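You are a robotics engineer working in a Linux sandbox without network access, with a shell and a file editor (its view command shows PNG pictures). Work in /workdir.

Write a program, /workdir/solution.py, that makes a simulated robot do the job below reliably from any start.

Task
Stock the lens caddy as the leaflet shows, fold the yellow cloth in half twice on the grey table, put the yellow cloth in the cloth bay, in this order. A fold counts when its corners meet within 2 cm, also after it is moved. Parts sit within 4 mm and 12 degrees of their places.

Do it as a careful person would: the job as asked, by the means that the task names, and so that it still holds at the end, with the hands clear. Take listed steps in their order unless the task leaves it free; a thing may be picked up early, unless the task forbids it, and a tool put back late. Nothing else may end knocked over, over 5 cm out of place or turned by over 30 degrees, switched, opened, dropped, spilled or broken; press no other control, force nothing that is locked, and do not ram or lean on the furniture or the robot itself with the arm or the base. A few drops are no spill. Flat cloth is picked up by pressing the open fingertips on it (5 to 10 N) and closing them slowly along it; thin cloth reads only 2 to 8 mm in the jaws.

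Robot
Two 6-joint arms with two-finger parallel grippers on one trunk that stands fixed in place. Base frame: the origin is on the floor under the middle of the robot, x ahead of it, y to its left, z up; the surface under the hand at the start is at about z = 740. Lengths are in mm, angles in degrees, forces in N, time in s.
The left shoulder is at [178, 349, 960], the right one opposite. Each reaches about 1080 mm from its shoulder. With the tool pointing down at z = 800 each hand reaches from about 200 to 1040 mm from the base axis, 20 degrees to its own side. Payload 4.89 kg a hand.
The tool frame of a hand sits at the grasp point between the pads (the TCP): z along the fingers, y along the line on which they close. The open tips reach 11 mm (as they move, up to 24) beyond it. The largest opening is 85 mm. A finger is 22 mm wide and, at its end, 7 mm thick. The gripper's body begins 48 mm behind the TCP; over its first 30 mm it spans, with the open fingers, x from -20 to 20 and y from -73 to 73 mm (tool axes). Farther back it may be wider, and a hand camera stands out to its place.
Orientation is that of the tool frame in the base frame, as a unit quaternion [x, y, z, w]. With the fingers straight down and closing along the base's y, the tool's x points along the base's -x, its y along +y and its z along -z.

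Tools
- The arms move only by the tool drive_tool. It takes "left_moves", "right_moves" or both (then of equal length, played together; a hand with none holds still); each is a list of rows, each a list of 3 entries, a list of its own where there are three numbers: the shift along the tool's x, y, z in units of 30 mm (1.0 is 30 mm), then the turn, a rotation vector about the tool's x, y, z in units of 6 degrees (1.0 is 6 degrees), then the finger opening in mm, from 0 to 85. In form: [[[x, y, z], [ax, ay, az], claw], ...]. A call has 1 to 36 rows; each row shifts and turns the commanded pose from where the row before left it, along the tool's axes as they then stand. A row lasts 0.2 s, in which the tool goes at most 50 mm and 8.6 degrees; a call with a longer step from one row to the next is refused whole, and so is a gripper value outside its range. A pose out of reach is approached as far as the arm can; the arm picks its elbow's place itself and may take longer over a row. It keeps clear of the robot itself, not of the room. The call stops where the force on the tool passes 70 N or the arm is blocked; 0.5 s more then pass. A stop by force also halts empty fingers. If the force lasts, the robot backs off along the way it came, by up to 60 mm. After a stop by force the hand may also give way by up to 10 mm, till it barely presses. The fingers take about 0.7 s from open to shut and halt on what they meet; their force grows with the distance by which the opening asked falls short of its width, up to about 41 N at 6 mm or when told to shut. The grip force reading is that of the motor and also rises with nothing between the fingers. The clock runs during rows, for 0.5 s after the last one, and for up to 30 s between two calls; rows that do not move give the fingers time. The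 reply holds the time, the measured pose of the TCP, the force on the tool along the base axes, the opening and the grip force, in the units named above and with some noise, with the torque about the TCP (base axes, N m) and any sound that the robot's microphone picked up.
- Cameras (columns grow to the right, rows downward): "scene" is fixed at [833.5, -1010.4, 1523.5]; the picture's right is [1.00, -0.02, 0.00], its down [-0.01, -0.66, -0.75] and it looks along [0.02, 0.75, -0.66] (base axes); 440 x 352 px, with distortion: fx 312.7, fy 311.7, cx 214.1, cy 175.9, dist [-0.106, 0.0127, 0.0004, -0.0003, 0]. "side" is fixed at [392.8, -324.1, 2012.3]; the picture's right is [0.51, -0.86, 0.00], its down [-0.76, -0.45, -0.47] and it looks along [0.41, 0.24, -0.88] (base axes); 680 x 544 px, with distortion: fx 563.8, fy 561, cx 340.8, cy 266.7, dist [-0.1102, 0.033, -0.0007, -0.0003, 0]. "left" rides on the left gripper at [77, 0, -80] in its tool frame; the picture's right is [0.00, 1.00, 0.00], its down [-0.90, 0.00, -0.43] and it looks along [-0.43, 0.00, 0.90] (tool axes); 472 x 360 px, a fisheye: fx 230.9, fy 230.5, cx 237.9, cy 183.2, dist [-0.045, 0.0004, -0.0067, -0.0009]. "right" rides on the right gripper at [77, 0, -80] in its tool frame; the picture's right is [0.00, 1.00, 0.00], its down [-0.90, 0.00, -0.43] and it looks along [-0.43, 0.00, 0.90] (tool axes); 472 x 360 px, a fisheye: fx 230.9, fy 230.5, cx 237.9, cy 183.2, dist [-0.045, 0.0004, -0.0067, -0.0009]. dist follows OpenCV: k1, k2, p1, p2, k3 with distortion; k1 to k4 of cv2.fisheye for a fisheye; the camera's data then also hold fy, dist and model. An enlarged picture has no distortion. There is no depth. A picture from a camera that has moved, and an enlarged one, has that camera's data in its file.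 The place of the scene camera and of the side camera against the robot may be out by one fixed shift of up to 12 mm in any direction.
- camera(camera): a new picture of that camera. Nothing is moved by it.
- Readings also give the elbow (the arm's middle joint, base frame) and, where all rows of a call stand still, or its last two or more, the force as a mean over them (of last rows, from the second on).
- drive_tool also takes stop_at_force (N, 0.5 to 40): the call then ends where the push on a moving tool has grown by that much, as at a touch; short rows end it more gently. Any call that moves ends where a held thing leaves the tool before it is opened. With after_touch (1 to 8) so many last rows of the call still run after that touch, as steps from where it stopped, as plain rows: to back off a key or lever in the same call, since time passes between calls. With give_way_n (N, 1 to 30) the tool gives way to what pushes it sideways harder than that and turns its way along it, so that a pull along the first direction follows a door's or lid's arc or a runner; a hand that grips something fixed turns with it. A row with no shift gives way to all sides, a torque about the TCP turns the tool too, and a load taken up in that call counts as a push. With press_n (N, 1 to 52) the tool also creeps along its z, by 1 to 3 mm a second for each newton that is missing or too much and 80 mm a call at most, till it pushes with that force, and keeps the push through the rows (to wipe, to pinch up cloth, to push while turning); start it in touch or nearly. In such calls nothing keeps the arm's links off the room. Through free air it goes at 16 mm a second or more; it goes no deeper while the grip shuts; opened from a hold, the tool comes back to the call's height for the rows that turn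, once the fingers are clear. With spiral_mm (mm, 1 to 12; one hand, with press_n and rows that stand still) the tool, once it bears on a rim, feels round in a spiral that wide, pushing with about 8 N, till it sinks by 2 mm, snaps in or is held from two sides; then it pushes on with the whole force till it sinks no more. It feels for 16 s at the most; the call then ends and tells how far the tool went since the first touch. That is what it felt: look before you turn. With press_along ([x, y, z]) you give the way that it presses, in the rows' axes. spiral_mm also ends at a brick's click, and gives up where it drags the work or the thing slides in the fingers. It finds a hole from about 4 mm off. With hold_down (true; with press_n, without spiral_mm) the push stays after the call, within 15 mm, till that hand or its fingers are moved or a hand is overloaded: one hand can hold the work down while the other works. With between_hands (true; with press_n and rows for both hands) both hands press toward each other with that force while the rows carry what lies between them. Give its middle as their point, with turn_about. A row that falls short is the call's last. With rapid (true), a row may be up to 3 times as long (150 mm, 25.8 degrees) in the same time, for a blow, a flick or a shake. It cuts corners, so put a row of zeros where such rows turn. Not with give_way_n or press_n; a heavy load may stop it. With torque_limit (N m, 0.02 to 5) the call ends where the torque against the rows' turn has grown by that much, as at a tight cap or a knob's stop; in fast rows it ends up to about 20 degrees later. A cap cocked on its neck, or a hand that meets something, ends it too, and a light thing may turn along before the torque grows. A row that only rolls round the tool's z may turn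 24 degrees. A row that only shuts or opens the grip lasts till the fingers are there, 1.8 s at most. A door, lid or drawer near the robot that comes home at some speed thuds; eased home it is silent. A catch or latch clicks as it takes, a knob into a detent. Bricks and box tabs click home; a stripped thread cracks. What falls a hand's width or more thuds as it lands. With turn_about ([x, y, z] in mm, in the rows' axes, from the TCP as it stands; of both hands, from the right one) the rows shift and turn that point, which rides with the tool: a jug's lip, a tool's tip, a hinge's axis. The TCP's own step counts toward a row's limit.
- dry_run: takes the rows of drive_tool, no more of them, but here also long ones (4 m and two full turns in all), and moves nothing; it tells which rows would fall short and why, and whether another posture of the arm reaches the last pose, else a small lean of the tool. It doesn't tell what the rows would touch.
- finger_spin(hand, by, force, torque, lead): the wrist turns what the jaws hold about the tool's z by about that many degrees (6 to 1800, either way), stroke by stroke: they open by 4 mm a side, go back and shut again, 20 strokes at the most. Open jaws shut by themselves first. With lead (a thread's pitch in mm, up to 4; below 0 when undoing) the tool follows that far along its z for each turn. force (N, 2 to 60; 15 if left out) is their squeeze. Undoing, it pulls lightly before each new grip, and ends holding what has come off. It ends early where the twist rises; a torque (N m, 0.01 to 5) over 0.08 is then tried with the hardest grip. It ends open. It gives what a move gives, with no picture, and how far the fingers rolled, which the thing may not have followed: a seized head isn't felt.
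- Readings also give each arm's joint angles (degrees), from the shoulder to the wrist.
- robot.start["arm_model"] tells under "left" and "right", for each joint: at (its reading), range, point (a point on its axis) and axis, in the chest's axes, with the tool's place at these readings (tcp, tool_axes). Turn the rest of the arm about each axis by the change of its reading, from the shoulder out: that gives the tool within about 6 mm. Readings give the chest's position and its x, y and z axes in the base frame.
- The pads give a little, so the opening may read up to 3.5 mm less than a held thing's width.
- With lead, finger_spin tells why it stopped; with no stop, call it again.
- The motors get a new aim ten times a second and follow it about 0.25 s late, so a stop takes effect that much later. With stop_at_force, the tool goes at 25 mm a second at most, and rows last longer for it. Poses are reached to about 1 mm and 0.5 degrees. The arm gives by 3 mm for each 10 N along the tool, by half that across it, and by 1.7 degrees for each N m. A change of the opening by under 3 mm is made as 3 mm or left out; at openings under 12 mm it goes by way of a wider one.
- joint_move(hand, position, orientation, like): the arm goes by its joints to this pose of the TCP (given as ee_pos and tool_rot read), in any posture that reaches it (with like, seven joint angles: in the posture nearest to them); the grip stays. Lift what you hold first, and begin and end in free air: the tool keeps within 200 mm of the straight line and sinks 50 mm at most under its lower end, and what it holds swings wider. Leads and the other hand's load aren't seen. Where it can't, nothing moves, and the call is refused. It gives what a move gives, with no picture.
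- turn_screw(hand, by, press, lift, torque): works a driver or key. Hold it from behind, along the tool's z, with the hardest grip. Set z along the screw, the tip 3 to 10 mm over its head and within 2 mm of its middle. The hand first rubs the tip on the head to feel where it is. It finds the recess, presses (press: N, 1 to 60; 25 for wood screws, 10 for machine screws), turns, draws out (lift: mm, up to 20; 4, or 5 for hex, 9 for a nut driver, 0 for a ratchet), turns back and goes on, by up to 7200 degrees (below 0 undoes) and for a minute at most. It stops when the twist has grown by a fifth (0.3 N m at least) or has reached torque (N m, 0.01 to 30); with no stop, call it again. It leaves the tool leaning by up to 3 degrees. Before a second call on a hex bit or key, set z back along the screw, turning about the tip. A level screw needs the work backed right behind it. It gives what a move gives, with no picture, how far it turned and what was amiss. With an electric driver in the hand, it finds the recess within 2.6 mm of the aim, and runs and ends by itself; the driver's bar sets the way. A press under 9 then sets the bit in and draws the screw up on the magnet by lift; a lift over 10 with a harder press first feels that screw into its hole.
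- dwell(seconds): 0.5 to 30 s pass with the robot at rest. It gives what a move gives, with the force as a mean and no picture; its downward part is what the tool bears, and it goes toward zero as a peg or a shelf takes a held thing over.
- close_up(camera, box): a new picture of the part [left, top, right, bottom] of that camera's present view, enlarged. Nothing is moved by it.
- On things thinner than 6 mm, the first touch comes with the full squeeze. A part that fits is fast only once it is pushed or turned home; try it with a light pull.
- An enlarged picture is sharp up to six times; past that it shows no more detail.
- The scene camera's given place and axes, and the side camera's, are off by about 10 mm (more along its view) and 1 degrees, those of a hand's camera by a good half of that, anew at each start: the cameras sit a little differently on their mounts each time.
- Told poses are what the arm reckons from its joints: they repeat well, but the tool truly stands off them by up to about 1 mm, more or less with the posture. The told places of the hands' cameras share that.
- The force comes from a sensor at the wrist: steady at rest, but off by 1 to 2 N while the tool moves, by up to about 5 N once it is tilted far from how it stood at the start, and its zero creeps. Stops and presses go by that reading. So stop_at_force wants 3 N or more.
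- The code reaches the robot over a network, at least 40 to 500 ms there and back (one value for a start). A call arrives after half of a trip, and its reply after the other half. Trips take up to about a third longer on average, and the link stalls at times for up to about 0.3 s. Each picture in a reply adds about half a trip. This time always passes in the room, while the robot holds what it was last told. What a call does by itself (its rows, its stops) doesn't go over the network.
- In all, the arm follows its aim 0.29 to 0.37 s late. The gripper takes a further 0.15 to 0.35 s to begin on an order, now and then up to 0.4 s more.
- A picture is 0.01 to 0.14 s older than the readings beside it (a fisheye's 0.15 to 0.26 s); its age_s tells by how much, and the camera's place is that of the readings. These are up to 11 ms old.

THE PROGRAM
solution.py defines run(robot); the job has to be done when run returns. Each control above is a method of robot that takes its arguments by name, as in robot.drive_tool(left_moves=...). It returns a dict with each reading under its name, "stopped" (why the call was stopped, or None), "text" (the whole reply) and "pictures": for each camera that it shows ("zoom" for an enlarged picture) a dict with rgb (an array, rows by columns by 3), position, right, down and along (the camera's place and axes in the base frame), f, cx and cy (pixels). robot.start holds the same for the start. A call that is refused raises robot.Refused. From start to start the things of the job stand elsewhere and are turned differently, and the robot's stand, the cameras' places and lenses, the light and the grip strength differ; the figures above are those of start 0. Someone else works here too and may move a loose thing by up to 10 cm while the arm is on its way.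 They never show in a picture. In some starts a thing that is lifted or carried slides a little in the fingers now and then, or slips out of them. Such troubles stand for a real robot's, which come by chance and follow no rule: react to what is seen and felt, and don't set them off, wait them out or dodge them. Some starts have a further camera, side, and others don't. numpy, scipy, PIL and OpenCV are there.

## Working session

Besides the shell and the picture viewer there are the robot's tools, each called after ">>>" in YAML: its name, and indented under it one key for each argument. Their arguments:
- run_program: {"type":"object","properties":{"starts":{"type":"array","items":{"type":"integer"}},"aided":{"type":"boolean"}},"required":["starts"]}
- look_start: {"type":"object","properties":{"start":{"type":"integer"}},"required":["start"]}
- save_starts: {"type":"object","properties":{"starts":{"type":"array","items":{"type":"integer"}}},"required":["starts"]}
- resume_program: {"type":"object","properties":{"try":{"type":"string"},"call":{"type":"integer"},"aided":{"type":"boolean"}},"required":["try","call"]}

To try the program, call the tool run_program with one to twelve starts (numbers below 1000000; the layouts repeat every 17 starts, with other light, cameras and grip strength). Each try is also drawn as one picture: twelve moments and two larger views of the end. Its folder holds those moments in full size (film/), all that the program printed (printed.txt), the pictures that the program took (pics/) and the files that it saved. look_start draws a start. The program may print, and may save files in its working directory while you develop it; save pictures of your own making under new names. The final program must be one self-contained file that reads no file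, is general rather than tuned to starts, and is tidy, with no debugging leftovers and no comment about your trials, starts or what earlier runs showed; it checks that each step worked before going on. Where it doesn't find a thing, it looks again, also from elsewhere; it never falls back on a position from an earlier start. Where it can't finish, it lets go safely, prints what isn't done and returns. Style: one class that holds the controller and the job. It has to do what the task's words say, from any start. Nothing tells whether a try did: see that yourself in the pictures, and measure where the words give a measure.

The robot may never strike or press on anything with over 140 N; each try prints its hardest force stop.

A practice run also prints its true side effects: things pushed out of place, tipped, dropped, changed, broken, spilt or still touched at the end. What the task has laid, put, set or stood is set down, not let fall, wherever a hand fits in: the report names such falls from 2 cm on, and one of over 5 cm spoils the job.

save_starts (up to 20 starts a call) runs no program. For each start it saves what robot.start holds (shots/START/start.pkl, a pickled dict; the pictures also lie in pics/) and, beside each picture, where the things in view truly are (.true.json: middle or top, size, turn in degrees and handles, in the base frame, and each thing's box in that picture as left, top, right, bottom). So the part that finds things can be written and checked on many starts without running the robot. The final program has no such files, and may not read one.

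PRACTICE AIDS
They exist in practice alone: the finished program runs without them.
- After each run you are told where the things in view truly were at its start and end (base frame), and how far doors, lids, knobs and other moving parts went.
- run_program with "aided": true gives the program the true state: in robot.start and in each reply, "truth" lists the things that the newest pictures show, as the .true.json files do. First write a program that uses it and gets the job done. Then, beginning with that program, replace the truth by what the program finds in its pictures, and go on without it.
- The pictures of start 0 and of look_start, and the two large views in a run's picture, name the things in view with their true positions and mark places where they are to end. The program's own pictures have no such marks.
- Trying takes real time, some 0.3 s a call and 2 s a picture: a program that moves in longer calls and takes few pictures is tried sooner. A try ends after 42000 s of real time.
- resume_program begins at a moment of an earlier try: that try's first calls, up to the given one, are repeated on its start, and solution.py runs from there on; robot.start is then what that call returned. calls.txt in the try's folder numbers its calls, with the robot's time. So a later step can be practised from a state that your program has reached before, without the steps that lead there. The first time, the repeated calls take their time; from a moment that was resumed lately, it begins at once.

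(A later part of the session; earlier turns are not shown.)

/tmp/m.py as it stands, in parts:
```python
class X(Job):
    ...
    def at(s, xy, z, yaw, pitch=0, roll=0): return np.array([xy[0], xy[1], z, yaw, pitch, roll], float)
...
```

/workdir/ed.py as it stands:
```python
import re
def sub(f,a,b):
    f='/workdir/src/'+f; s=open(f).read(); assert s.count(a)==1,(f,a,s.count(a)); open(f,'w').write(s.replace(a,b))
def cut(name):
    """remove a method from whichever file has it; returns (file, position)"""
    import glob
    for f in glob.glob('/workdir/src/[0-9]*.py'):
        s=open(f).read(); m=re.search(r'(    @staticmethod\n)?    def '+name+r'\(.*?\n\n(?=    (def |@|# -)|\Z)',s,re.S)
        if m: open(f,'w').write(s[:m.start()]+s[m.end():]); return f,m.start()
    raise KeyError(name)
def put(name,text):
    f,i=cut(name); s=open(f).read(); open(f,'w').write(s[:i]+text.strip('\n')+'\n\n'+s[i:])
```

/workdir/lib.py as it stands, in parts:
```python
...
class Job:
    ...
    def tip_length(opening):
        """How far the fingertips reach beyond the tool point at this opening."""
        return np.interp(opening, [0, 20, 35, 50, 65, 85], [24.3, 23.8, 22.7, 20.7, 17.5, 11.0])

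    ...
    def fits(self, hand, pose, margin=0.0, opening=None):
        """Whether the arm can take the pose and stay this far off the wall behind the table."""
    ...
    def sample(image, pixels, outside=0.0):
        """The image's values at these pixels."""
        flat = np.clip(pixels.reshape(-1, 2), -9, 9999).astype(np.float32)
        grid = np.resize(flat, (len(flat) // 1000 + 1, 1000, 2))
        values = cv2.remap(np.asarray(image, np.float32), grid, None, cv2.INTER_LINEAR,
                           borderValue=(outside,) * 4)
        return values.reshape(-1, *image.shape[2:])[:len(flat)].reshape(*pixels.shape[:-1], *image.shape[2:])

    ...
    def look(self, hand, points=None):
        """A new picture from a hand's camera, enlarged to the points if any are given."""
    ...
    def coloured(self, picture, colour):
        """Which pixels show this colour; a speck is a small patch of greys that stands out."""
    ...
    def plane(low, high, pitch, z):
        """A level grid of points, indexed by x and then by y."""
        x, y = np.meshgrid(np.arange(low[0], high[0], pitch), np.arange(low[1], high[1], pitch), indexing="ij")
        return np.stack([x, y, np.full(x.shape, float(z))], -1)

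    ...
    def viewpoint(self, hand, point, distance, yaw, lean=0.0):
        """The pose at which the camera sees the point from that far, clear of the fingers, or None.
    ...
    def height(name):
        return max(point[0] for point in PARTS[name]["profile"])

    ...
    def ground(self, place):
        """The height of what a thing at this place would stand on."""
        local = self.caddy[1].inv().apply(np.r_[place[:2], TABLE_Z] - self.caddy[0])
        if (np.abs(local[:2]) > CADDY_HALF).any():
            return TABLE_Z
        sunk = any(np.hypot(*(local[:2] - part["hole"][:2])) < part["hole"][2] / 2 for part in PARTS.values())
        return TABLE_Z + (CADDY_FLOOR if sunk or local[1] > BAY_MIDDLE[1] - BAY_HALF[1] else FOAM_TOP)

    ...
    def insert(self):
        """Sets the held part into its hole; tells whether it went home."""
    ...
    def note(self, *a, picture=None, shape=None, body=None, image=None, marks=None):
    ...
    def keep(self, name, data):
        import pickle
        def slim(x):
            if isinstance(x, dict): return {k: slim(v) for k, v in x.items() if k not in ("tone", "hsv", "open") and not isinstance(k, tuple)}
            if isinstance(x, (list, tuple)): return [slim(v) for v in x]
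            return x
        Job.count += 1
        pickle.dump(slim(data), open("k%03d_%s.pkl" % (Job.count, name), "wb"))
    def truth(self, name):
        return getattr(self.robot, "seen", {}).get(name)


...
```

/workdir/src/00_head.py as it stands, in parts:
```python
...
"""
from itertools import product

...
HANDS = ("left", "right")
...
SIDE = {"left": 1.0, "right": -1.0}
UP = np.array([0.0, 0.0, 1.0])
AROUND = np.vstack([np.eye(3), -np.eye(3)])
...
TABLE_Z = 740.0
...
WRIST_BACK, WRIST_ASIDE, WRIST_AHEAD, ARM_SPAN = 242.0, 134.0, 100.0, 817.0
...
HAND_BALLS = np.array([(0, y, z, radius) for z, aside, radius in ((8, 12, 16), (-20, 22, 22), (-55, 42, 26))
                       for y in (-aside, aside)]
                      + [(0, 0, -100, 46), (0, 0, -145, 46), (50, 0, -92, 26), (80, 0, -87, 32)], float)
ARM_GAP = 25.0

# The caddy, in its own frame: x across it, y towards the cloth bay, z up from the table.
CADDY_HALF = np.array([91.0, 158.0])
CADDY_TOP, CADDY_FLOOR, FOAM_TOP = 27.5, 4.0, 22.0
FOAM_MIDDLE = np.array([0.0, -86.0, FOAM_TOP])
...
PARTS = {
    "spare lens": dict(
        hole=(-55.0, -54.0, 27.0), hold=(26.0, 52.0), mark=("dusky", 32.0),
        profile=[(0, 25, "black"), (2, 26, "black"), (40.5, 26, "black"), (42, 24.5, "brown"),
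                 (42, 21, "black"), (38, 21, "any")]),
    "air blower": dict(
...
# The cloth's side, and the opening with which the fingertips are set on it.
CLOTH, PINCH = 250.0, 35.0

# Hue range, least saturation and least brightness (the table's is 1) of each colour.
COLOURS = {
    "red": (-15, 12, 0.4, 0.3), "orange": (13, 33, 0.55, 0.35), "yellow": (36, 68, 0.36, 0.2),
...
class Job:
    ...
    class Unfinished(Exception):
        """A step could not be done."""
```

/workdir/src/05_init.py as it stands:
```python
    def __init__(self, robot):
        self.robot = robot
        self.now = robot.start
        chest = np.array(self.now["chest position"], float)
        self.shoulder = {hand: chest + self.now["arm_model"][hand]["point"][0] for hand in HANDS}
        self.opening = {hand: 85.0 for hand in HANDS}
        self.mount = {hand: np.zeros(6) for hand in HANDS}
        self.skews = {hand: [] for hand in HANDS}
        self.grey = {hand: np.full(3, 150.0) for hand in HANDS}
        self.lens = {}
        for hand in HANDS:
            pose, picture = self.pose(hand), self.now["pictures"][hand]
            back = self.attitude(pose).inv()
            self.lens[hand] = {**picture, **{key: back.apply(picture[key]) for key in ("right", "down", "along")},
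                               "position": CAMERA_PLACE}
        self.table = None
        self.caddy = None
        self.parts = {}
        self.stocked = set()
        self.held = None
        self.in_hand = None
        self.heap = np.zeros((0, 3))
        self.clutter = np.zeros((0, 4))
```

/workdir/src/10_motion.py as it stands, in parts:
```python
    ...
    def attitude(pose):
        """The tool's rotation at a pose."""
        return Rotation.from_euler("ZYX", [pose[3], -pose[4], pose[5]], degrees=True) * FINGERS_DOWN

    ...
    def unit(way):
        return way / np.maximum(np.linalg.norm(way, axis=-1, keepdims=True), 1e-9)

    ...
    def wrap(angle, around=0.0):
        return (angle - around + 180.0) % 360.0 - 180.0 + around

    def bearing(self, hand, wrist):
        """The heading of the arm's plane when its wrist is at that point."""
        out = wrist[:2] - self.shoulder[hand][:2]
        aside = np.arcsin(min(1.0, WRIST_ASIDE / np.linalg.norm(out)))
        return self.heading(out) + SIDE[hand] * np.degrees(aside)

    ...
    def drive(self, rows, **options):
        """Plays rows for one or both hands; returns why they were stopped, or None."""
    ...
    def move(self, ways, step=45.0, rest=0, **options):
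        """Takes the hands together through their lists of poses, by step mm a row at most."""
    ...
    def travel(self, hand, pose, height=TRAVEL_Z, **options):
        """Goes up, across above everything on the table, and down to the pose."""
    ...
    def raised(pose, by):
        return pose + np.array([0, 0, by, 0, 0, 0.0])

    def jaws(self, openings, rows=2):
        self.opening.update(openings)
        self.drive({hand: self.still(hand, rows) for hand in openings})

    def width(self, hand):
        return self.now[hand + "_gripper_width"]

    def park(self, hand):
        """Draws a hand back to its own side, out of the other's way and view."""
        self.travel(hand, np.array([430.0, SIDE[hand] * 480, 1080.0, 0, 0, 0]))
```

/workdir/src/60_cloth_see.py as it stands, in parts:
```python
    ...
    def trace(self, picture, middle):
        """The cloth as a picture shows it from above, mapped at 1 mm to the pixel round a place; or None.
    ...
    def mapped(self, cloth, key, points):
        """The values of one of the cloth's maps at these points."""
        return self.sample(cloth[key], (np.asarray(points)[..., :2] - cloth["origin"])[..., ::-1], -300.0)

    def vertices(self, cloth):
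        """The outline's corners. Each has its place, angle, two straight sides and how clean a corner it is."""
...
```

View /tmp/a.png

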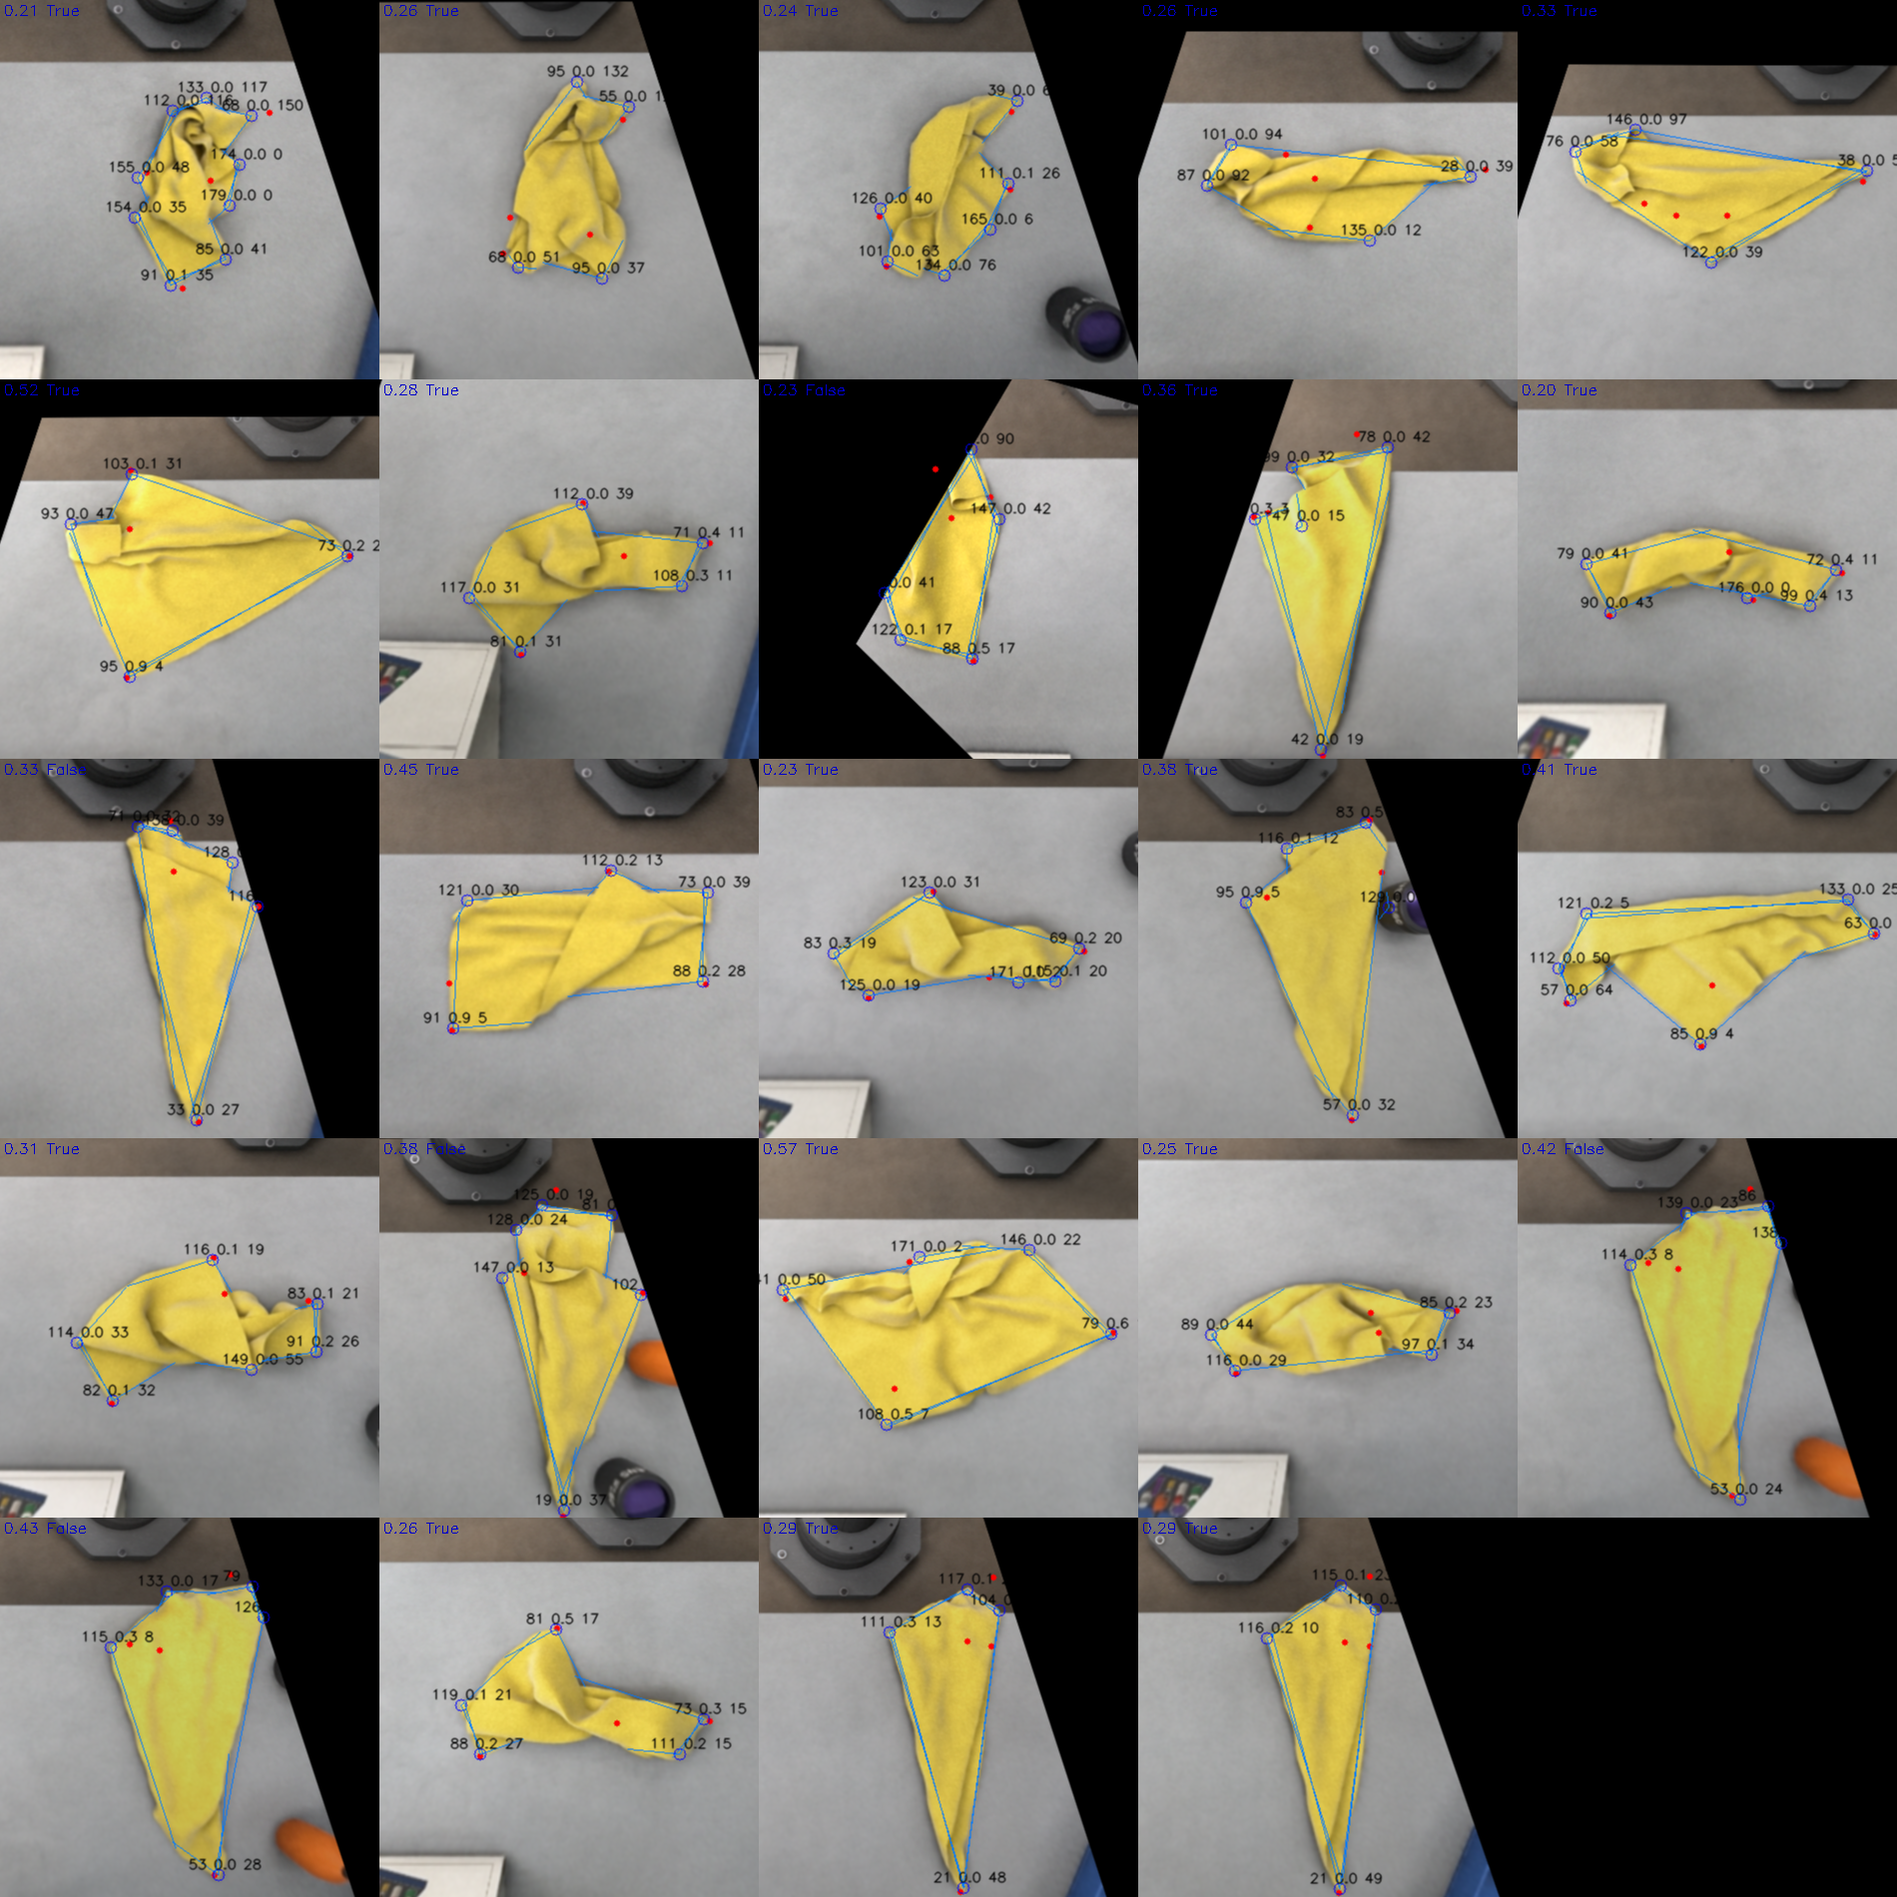

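```bash
cd /workdir && cat > src/55_arms.py <<'E'
    # -------------------------------------------------------- both arms at once

    def limbs(self, hand, pose):
        """Balls, as x, y, z and radius, that fill a hand, its wrist and its forearm at a pose."""
        rotation = self.attitude(pose)
        along = rotation.apply(UP)
        wrist = pose[:3] - WRIST_BACK * along
        aside = self.turn(self.bearing(hand, wrist)).apply([0.0, 1.0, 0.0])
        link = wrist - WRIST_AHEAD * self.unit(np.cross(along, aside))
        forearm = link + SIDE[hand] * WRIST_ASIDE * aside
        back = self.shoulder[hand] - forearm
        rise = self.unit(np.cross(aside, back)) * np.sqrt(max(0.0, ARM_SPAN ** 2 - back @ back))
        balls = [np.c_[pose[:3] + rotation.apply(HAND_BALLS[:, :3]), HAND_BALLS[:, 3]]]
        for start, end, radius in ((wrist + 60 * along, wrist - 15 * along, 58), (link, forearm, 58),
                                   (forearm, forearm + (back + rise) / 2, 52)):
            balls.append(np.c_[np.linspace(start, end, 7), np.full(7, radius)])
        return np.vstack(balls)

    @staticmethod
    def apart(some, others):
        """The least distance between two sets of balls."""
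        distances = np.linalg.norm(some[:, None, :3] - others[:, :3], axis=-1)
        return (distances - some[:, None, 3] - others[:, 3]).min(initial=1000.0)

    def tips_at(self, place, yaw, pitch=0.0, roll=0.0):
        """The pose that has the shut fingers' tips at a place."""
        pose = np.array([0, 0, 0, yaw, pitch, roll], float)
        pose[:3] = place - self.attitude(pose).apply(self.tip_length(0) * UP)
        return pose

    def tips(self, hand):
        pose = self.pose(hand)
        return pose[:3] + self.attitude(pose).apply(self.tip_length(0) * UP)

    def allowed(self, hand, options, rises):
        """Of the options, each a cost and a pose, those that clear the room at these rises; the cheapest first."""
        for cost, pose in sorted(options, key=lambda option: option[0]):
            if all(self.fits(hand, self.raised(pose, rise), 5, PINCH) for rise in rises):
                balls = self.limbs(hand, pose)
                if self.apart(balls, self.clutter) > 2 and (balls[2:, 2] - balls[2:, 3]).min() > TABLE_Z:
                    yield cost, pose, balls

    def easiest(self, options, rises=(0,)):
        """The least cost at which each hand takes one of its options clear of the other, and the poses."""
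        streams = [self.allowed(hand, options[hand], rises) for hand in options]
        found = [[] for _ in options]
        for count in (1, 8, 60):
            found = [some + list(islice(stream, count)) for some, stream in zip(found, streams)]
            for choice in sorted(product(*found), key=lambda choice: sum(option[0] for option in choice)):
                if len(choice) < 2 or self.apart(choice[0][2], choice[1][2]) > ARM_GAP:
                    return sum(option[0] for option in choice), {hand: one[1] for hand, one in zip(options, choice)}
        return np.inf, None

E
cat > src/65_cloth_hands.py <<'E'
    # -------------------------------------------------------- handling the cloth

    def pinch_options(self, place, yaw, cost=0.0):
        """Costs and poses at which the open fingertips stand on both sides of a place, at any pitch."""
        options = []
        for pitch in range(-40, 41, 8):
            pose = np.array([0, 0, 0, yaw, pitch, 0], float)
            touch = [np.clip(pitch / 2, -7, 7), 0, self.tip_length(PINCH) + 1.5]
            pose[:3] = np.r_[place[:2], TABLE_Z] - self.attitude(pose).apply(touch)
            options.append((cost + abs(pitch) / 3, pose))
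        return options

    def corner_options(self, hand, cloth, place, outward):
        """Pinches, at every yaw, that have both fingertips on the cloth as near to a place as can be."""
        spots = self.plane(place - 60, place + 60, 2.0, 0).reshape(-1, 3)
        spots = spots[self.mapped(cloth, "depth", spots) > 9]
        options = []
        for yaw in self.bearing(hand, place) + np.arange(-135, 136, 15):
            pads = self.turn(yaw).apply([[0, PINCH / 2 + 3, 0], [0, -PINCH / 2 - 3, 0]])
            fit = spots[self.mapped(cloth, "depth", spots[:, None] + pads).min(1) > 4]
            if len(fit):
                distances = np.linalg.norm(fit[:, :2] - place, axis=1)
                askew = abs(self.wrap(yaw + 180 - self.heading(outward)))
                options += self.pinch_options(fit[distances.argmin()], yaw, distances.min() / 2 + askew / 25)
        return options

    def unshifted(self, hand, cloth):
        """Whether a hand's camera shows the cloth where it was mapped."""
        picture = self.look(hand)
        grid = self.plane(self.tips(hand) - 90, self.tips(hand) + 90, 3.0, TABLE_Z + 3)
        yellow, shown = self.share([picture], [self.coloured(picture, "yellow")], grid)
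        depth = self.mapped(cloth, "depth", grid)
        inside, outside = (shown > 0) & (depth > 8), (shown > 0) & (depth < -14)
        wrong = np.sum(inside & (yellow < 0.5)) + np.sum(outside & (yellow > 0.5))
        self.note("unshifted", hand, wrong, inside.sum(), picture=picture if wrong > 20 else None)
        return wrong < 40 + 0.12 * inside.sum()

    def pinch(self, cloth, poses, heading):
        """Pinches the cloth up with one hand or both, to draw it off along a heading; tells whether they hold it."""
        across = self.turn(heading).apply([0, 1, 0])
        middle = np.mean([pose[:3] for pose in poses.values()], 0)
        for hand in HANDS[::-1]:
            if hand not in poses:
                self.park(hand)
        for hand in sorted(poses, reverse=True):
            self.opening[hand] = PINCH
            outside = poses[hand] + np.r_[40 * self.unit(poses[hand][:3] - middle), 0, 0, 0]
            self.travel(hand, self.raised(outside if self.fits(hand, self.raised(outside, HOVER)) else poses[hand], HOVER))
        if not self.sweep_to({hand: [self.raised(pose, 45)] for hand, pose in poses.items()}, step=25.0, rest=2):
            return False
        if not all(self.unshifted(hand, cloth) for hand in poses):
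            return False
        self.move({hand: [self.raised(pose, 20)] for hand, pose in poses.items()}, step=15.0)
        self.move({hand: [self.raised(pose, 3)] for hand, pose in poses.items()}, step=5.0, stop_at_force=5)
        rows = [[[0, 0, 0], [0, 0, 0], float(opening)] for opening in np.r_[PINCH, np.arange(PINCH, 0, -5), 0, 0, 0]]
        self.opening.update({hand: 0.0 for hand in poses})
        self.drive({hand: rows for hand in poses}, press_n=7)
        self.note("pinched", *[x for hand in poses for x in (hand, self.pose(hand), self.pose(hand)[:3] - poses[hand][:3], self.width(hand))])
        self.facing = heading
        self.pinched = {hand: (np.sign((pose[:3] - middle) @ across), pose[3] - heading) for hand, pose in poses.items()}
        self.move({hand: [self.raised(self.pose(hand), 15)] for hand in poses}, step=8.0)
        return self.holds_cloth()

    def holds_cloth(self):
        return all(self.width(hand) > 0.6 for hand in self.pinched)

    def sweep_to(self, ways, **options):
        """Moves the hands together; tells whether they got there."""
        stopped = self.move(ways, **options)
        short = max(np.linalg.norm(self.pose(hand)[:3] - way[-1][:3]) for hand, way in ways.items())
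        if short > 10: self.note("SHORT", short, *[x for hand, way in ways.items() for x in (self.pose(hand), way[-1])], self.now["text"][:200])
        return not stopped and short < 10

    def hold(self):
        """The middle between the pinching fingertips, and their span."""
        tips = np.array([self.tips(hand) for hand in self.pinched])
        return tips.mean(0), np.linalg.norm(tips[0] - tips[-1])

    def stance(self, middle, heading, span):
        """The cost and the poses, leaning as little as they may, of holding the cloth in this way."""
        options = {}
        for hand, (side, twist) in self.pinched.items():
            place = middle + self.turn(heading).apply([0, side * span / 2, 0])
            yaw = np.clip(heading + twist, *(self.bearing(hand, place) + np.array([-140, 140])))
            options[hand] = [(np.hypot(*lean) / 3, self.tips_at(place, yaw, *lean)) for lean in LEANS]
        return self.easiest(options)

    def bring(self, *stations, **options):
        """Carries the pinched cloth through stations of middle, heading and span; tells whether it got there."""
        middle, span = self.hold()
        last, ways = np.r_[middle, self.facing, span], []
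        for station in (np.r_[station] for station in stations):
            count = 1 + int(max(abs(station[3] - last[3]) / 25, np.linalg.norm(station[:3] - last[:3]) / 170))
            ways += [self.stance(at[:3], *at[3:])[1] for at in np.linspace(last, station, count + 1)[1:]]
            last = station
        if None in ways:
            self.note("NO STANCE", stations)
            return False
        self.facing = last[3]
        return self.sweep_to({hand: [way[hand] for way in ways] for hand in self.pinched}, **options) and self.holds_cloth()

    def stretch(self, most):
        """Draws the hands apart till the cloth between them is taut, and eases off a little."""
        middle, span = self.hold()
        poses = self.stance(middle, self.facing, most)[1]
        if poses is not None:
            self.move({hand: [pose] for hand, pose in poses.items()}, step=2.5, stop_at_force=3.5)
        middle, span = self.hold()
        self.note("stretched", span, self.now["left_force"], self.now["right_force"], self.width("left"), self.width("right"))
        return self.holds_cloth() and self.bring((middle, self.facing, span - 8), step=10.0, rest=2)

    def plan_lay(self, footprint, span, awkward):
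        """The stations along which the hanging cloth is drawn down onto a free part of the table, or None.

        The footprint is given from the hands' middle, with x along the way; awkward rates each heading.
        """
        length = -footprint[:, 0].min()
        ends = self.plane(self.table[0], self.table[1], 12.0, TABLE_Z).reshape(-1, 3)
        plans = []
        for heading in range(-180, 180, 15):
            heading = self.wrap(heading, self.facing)
            turn = self.turn(heading)
            room = self.leeway(ends[:, None] + turn.apply(footprint)).min(1)
            reach = np.linalg.norm(ends + turn.apply(footprint.mean(0)) - WORKPLACE, axis=1)
            costs = 2 * np.maximum(0, 18 - room) + reach / 10 + awkward(heading)
            plans.append((costs.min(), ends[costs.argmin()], heading))
        best = np.inf, None
        for cost, end, heading in sorted(plans, key=lambda plan: plan[0])[:8]:
            way = self.turn(heading).apply([1, 0, 0])
            stations = [(end + ahead * way + up * UP, heading, span)
                        for ahead, up in ((-length - DRAG, length + 12), (-DRAG, 22), (-12, 8), (0, 6))]
            if cost < best[0]:
                cost += sum(self.stance(*station)[0] for station in stations[::3]) / 2
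                best = min(best, (cost, stations), key=lambda plan: plan[0])
        self.note("lay plan", best[0], best[1] and best[1][-1])
        return best[1]

    def lay(self, footprint, awkward):
        """Lays the hanging cloth out by drawing it along the table; tells whether that went as planned."""
        stations = self.plan_lay(footprint, self.hold()[1], awkward)
        return (stations is not None and self.bring(stations[0], step=30.0, rest=6)
                and self.bring(*stations[1:], step=22.0, rest=2))

    def unpinch(self):
        """Lets the cloth go on the table, lowering it first if it still hangs, and lifts the hands off it."""
        self.pinched = {hand: grip for hand, grip in self.pinched.items()}
        middle, span = self.hold()
        if middle[2] > TABLE_Z + 25:
            places = self.plane(self.table[0], self.table[1], 20.0, TABLE_Z).reshape(-1, 3)
            place = places[np.argmax(np.minimum(self.leeway(places), 150) - np.linalg.norm(places - WORKPLACE, axis=1) / 5)]
            self.note("LOWERING", middle, place)
            self.bring((np.r_[place[:2], middle[2]], self.facing, span), step=25.0)
            self.bring((place + 18 * UP, self.facing, span), step=25.0)
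        hands, self.pinched = list(self.pinched), {}
        self.jaws({hand: 26.0 for hand in hands}, 3)
        self.move({hand: [self.raised(self.pose(hand), 35)] for hand in hands}, step=10.0)
        self.move({hand: [self.raised(self.pose(hand), 35)] for hand in hands}, step=25.0)

E
cat >> src/60_cloth_see.py <<'E'
    def see_cloth(self, near):
        """Looks down on the cloth near a place till it is wholly in view; returns its map, or None."""
        for hand, distance in (("right", 370), ("right", 370), ("right", 450), ("left", 450)):
            middle = np.r_[near[:2], self.ground(near) + 2]
            pose = self.viewpoint(hand, middle, distance, 0)
            if pose is None:
                continue
            self.park(HANDS[hand == "left"])
            self.opening[hand] = 85.0
            self.travel(hand, pose, rest=2)
            picture = self.look(hand)
            cloth = self.trace(picture, middle)
            if cloth is not None and cloth["whole"]:
                picture = self.look(hand, np.c_[cloth["outline"], np.full(len(cloth["outline"]), middle[2])][::10, None] + 25 * AROUND)
                cloth = self.trace(picture, cloth["middle"])
                self.keep("cloth", dict(p=picture, t=self.truth("yellow cloth")))
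            if cloth is not None and cloth["whole"]:
                return cloth
            near = near if cloth is None else cloth["middle"]
        return None

    def leeway(self, points):
        """How far these points lie inside the free part of the table."""
        return self.sample(self.free, (points[..., :2] - self.table[0] + 200)[..., ::-1] / 4, -200.0)

    def map_room(self, taken, heights):
        """Maps the free part of the table and fills what stands on it with balls."""
        grid = self.plane(self.table[0] - 200, self.table[1] + 200, 4.0, TABLE_Z)
        local = self.caddy[1].inv().apply(grid.reshape(-1, 3) - self.caddy[0]).reshape(grid.shape)
        caddy = (np.abs(local[..., :2]) - CADDY_HALF).max(-1)
        on = ((grid[..., :2] > self.table[0]) & (grid[..., :2] < self.table[1])).all(-1)
        free = on & (caddy > 0) & ~taken(grid)
        self.free = 4 * (ndimage.distance_transform_edt(free) - ndimage.distance_transform_edt(~free))
        walls = grid[(np.abs(caddy + 2) < 2)][::3] + (CADDY_TOP - 5) * UP
        balls = [np.c_[walls, np.full(len(walls), 5.0)]]
        for name, (foot, rotation) in self.parts.items():
            radius = PARTS[name]["hole"][2]
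            axis = np.linspace(radius, self.height(name) - radius / 2, 5)[:, None] * rotation.apply(UP)
            balls.append(np.c_[foot + axis, np.full(5, radius + 2)])
        coarse = grid[::6, ::6]
        places = coarse[taken(coarse)]
        for share in (0.3, 0.65, 1.0):
            balls.append(np.c_[places + (share * heights(places) - 14)[:, None] * UP, np.full(len(places), 18.0)])
        self.clutter = np.vstack(balls)

E
cat > src/70_fold.py <<'E'
    # ------------------------------------------------- spreading and folding it

    @staticmethod
    def footprint(*corners):
        """Points all over a shape that is symmetric about the x axis, from the corners of one half."""
        return np.array([[x, share * y, 0] for first, second in zip(corners, corners[1:])
                         for x, y in np.linspace(first, second, 6) for share in np.linspace(-1, 1, 7)])

    def holds_on(self, cloth, trusted):
        """Places by which the cloth could be taken up, one or two each, with how true a corner each is; the best first."""
        corners = self.vertices(cloth)
        for corner in corners:
            place = corner["place"]
            diagonal = max(np.linalg.norm(other["place"] - place) for other in corners) > 1.27 * CLOTH
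            known = [0.85 * trust for where, trust in trusted if np.linalg.norm(where[:2] - place) < 50 and corner["angle"] < 115]
            corner["trust"] = max(corner["clean"], 0.8 * diagonal * (corner["angle"] < 105), *known)
        holds = [(0.3 + 0.5 * corner["trust"] - abs(corner["angle"] - 80) / 400, [(corner["place"], corner["trust"])])
                 for corner in corners]
        pairs = [[(one["place"], one["trust"]), (other["place"], other["trust"])] for one, other in combinations(corners, 2)]
        pairs += [[(corner["place"], corner["trust"]), (end, 0.0)] for corner in corners for end in corner["ends"]]
        for (first, trust), (second, more) in pairs:
            span = np.linalg.norm(first - second)
            straight = np.abs(self.mapped(cloth, "depth", np.linspace(first, second, 20))).max() < 16
            if 135 < span < 1.14 * CLOTH:
                holds.append((0.4 * (trust + more) + (0.42 if straight else 0.2) * min(1.0, span / (CLOTH - 15)),
                              [(first, trust), (second, more)]))
        self.note("corners", *[(c["place"].round().tolist(), int(c["angle"]), round(float(c["clean"]), 1), round(float(c["trust"]), 1)) for c in corners])
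        return sorted(holds, key=lambda hold: -hold[0])

    def plan_hold(self, cloth, places):
        """The poses that pinch these places and the heading along which the cloth then trails; or None."""
        middle = np.mean(places, 0)
        way = self.unit(middle - cloth["middle"][:2])
        if len(places) == 1:
            choices = [{"right": places[0]}, {"left": places[0]}]
        else:
            line = self.unit(places[0] - places[1])
            way = way - (way @ line) * line
            choices = [dict(zip(HANDS, order)) for order in (places, places[::-1])
                       if (order[0] - order[1]) @ [0, 1] > -0.3 * np.linalg.norm(order[0] - order[1])]
        plans = []
        for choice in choices:
            options = {hand: self.corner_options(hand, cloth, place, place - middle if len(places) > 1 else way)
                       for hand, place in choice.items()}
            cost, poses = self.easiest(options, (0, HOVER))
            plans.append((cost + 30 * ("right" not in choice), poses, choice))
        cost, poses, choice = min(plans, key=lambda plan: plan[0])
        return poses and (poses, self.heading(way), choice)

    def off_line(self, heading, wanted):
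        """How far the line from the right hand to the left would be from a wanted one, at this heading."""
        return abs(heading + self.wrap(90 * self.pinched["left"][0] + self.facing, 90) - self.facing - wanted)

    def shake_out(self, cloth, trusted):
        """Takes the cloth up by its best corners and lays it out anew. Returns where it then has corners."""
        for value, hold in self.holds_on(cloth, trusted):
            plan = self.plan_hold(cloth, [place for place, _ in hold])
            self.note("hold", value, hold, bool(plan))
            if plan:
                break
        else:
            raise self.Unfinished("the cloth lies out of reach")
        poses, heading, places = plan
        trusts = {hand: trust for hand in places for place, trust in hold if place is places[hand]}
        laid = False
        if self.pinch(cloth, poses, heading):
            middle, span = self.hold()
            over = np.r_[(middle[:2] + cloth["middle"][:2]) / 2, TABLE_Z + 1.2 * CLOTH]
            if len(poses) == 1:
                laid = (self.bring((over, heading, 0), step=30.0)
                        and self.lay(self.footprint((25, 20), (-225, 85), (-330, 25)),
                                     lambda heading: abs(self.wrap(heading + 90)) / 3))
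            else:
                square = min(heading + np.arange(-180, 181, 5), key=lambda heading: self.off_line(heading, 90))
                laid = (self.bring((over - 100 * UP, heading, span), (over, square, span), step=30.0, rest=3)
                        and self.stretch(1.3 * CLOTH)
                        and self.lay(self.footprint((25, 130), (-235, 130), (-290, 20)),
                                     lambda heading: self.off_line(heading, 90) / 3))
        trusted = [(self.tips(hand) + self.turn(self.facing).apply([12, 12 * side, 0]), trusts[hand])
                   for hand, (side, _) in self.pinched.items() if laid]
        near = self.hold()[0] - self.turn(self.facing).apply([130 * laid, 0, 0]) if self.pinched else cloth["middle"]
        if self.pinched:
            self.unpinch()
        return near, trusted

    def rectangle(self, cloth):
        """The middle, the half sides as vectors and the filled share of the least rectangle round the cloth."""
        corners = cv2.boxPoints(cv2.minAreaRect(cloth["outline"].astype(np.float32))).astype(float)
        sides = sorted([(corners[1] - corners[0]) / 2, (corners[2] - corners[1]) / 2], key=np.linalg.norm)
        return corners.mean(0), sides, cloth["area"] * CLOTH ** 2 / (4 * np.prod(np.linalg.norm(sides, axis=1)))

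    def plan_fold(self, ends):
        """The cost and poses of pinching the cloth up along the line between these two places on its edges."""
        plans = []
        for left, right in (ends, ends[::-1]):
            line = self.unit(left - right)
            options = {}
            for hand, place in (("left", left - INSET * line), ("right", right + INSET * line)):
                yaws = self.wrap(self.heading(-SIDE[hand] * line) + np.array([0, 180]), self.bearing(hand, place))
                options[hand] = [option for yaw, cost in zip(yaws, (0, 8)) for option in self.pinch_options(place, yaw, cost)]
            plans.append(self.easiest(options, (0, HOVER)) if line[1] > -0.3 else (np.inf, None))
        return min(plans, key=lambda plan: plan[0])

    def fold(self, cloth, lines, length, wanted):
        """Lifts the cloth by one of these lines so that its halves hang together, and lays it down so."""
        cost, poses = min((self.plan_fold(ends) for ends in lines), key=lambda plan: plan[0])
        self.note("fold plan", cost, poses)
        if poses is None:
            return cloth["middle"]
        heading = self.heading(poses["left"] - poses["right"]) - 90
        laid = False
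        if self.pinch(cloth, poses, heading):
            middle, span = self.hold()
            shape = self.footprint((20, span / 2 + INSET), (-length, span / 2 + INSET))
            laid = (self.bring((middle + (length + 10) * UP, heading, span), step=18.0, rest=3)
                    and (self.dev_hang() or True)
                    and self.lay(shape, lambda heading: min(self.off_line(heading, line) for line in wanted) / 3))
        near = self.hold()[0] - self.turn(self.facing).apply([length / 2 * laid, 0, 0]) if self.pinched else cloth["middle"]
        if self.pinched:
            self.dev_laid()
            self.unpinch()
        return near

E
python3 - <<'E'
import sys; sys.path.insert(0,'/workdir')
from ed import *
sub('00_head.py','from itertools import product','from itertools import combinations, islice, product')
sub('00_head.py','''ARM_GAP = 25.0
''','''ARM_GAP = 25.0
LEANS = [lean for lean in product(range(-48, 49, 8), repeat=2) if np.hypot(*lean) < 52]
# Both hands work best near this place.
WORKPLACE = np.array([450.0, 0.0, TABLE_Z])
''')
sub('00_head.py','''CLOTH, PINCH = 250.0, 35.0
''','''CLOTH, PINCH = 250.0, 35.0
# How far inside an edge it is pinched, how high the hands come in over it, and how far it is drawn along.
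INSET, HOVER, DRAG = 14.0, 80.0, 45.0
''')
sub('05_init.py','''        self.clutter = np.zeros((0, 4))
''','''        self.clutter = np.zeros((0, 4))
        self.free = None
        self.pinched = {}
        self.facing = 0.0
''')
put('park','''
    def park(self, hand):
        """Draws a hand back to its own side, out of the other's way and view."""
        pose = np.array([430.0, SIDE[hand] * 480, 1080.0, 0, 0, 0])
        if np.abs(self.pose(hand) - pose).max() > 5:
            self.travel(hand, pose)
''')
E
tail -8 src/10_motion.py
```

```text
        return self.now[hand + "_gripper_width"]

    def park(self, hand):
        """Draws a hand back to its own side, out of the other's way and view."""
        pose = np.array([430.0, SIDE[hand] * 480, 1080.0, 0, 0, 0])
        if np.abs(self.pose(hand) - pose).max() > 5:
            self.travel(hand, pose)
```

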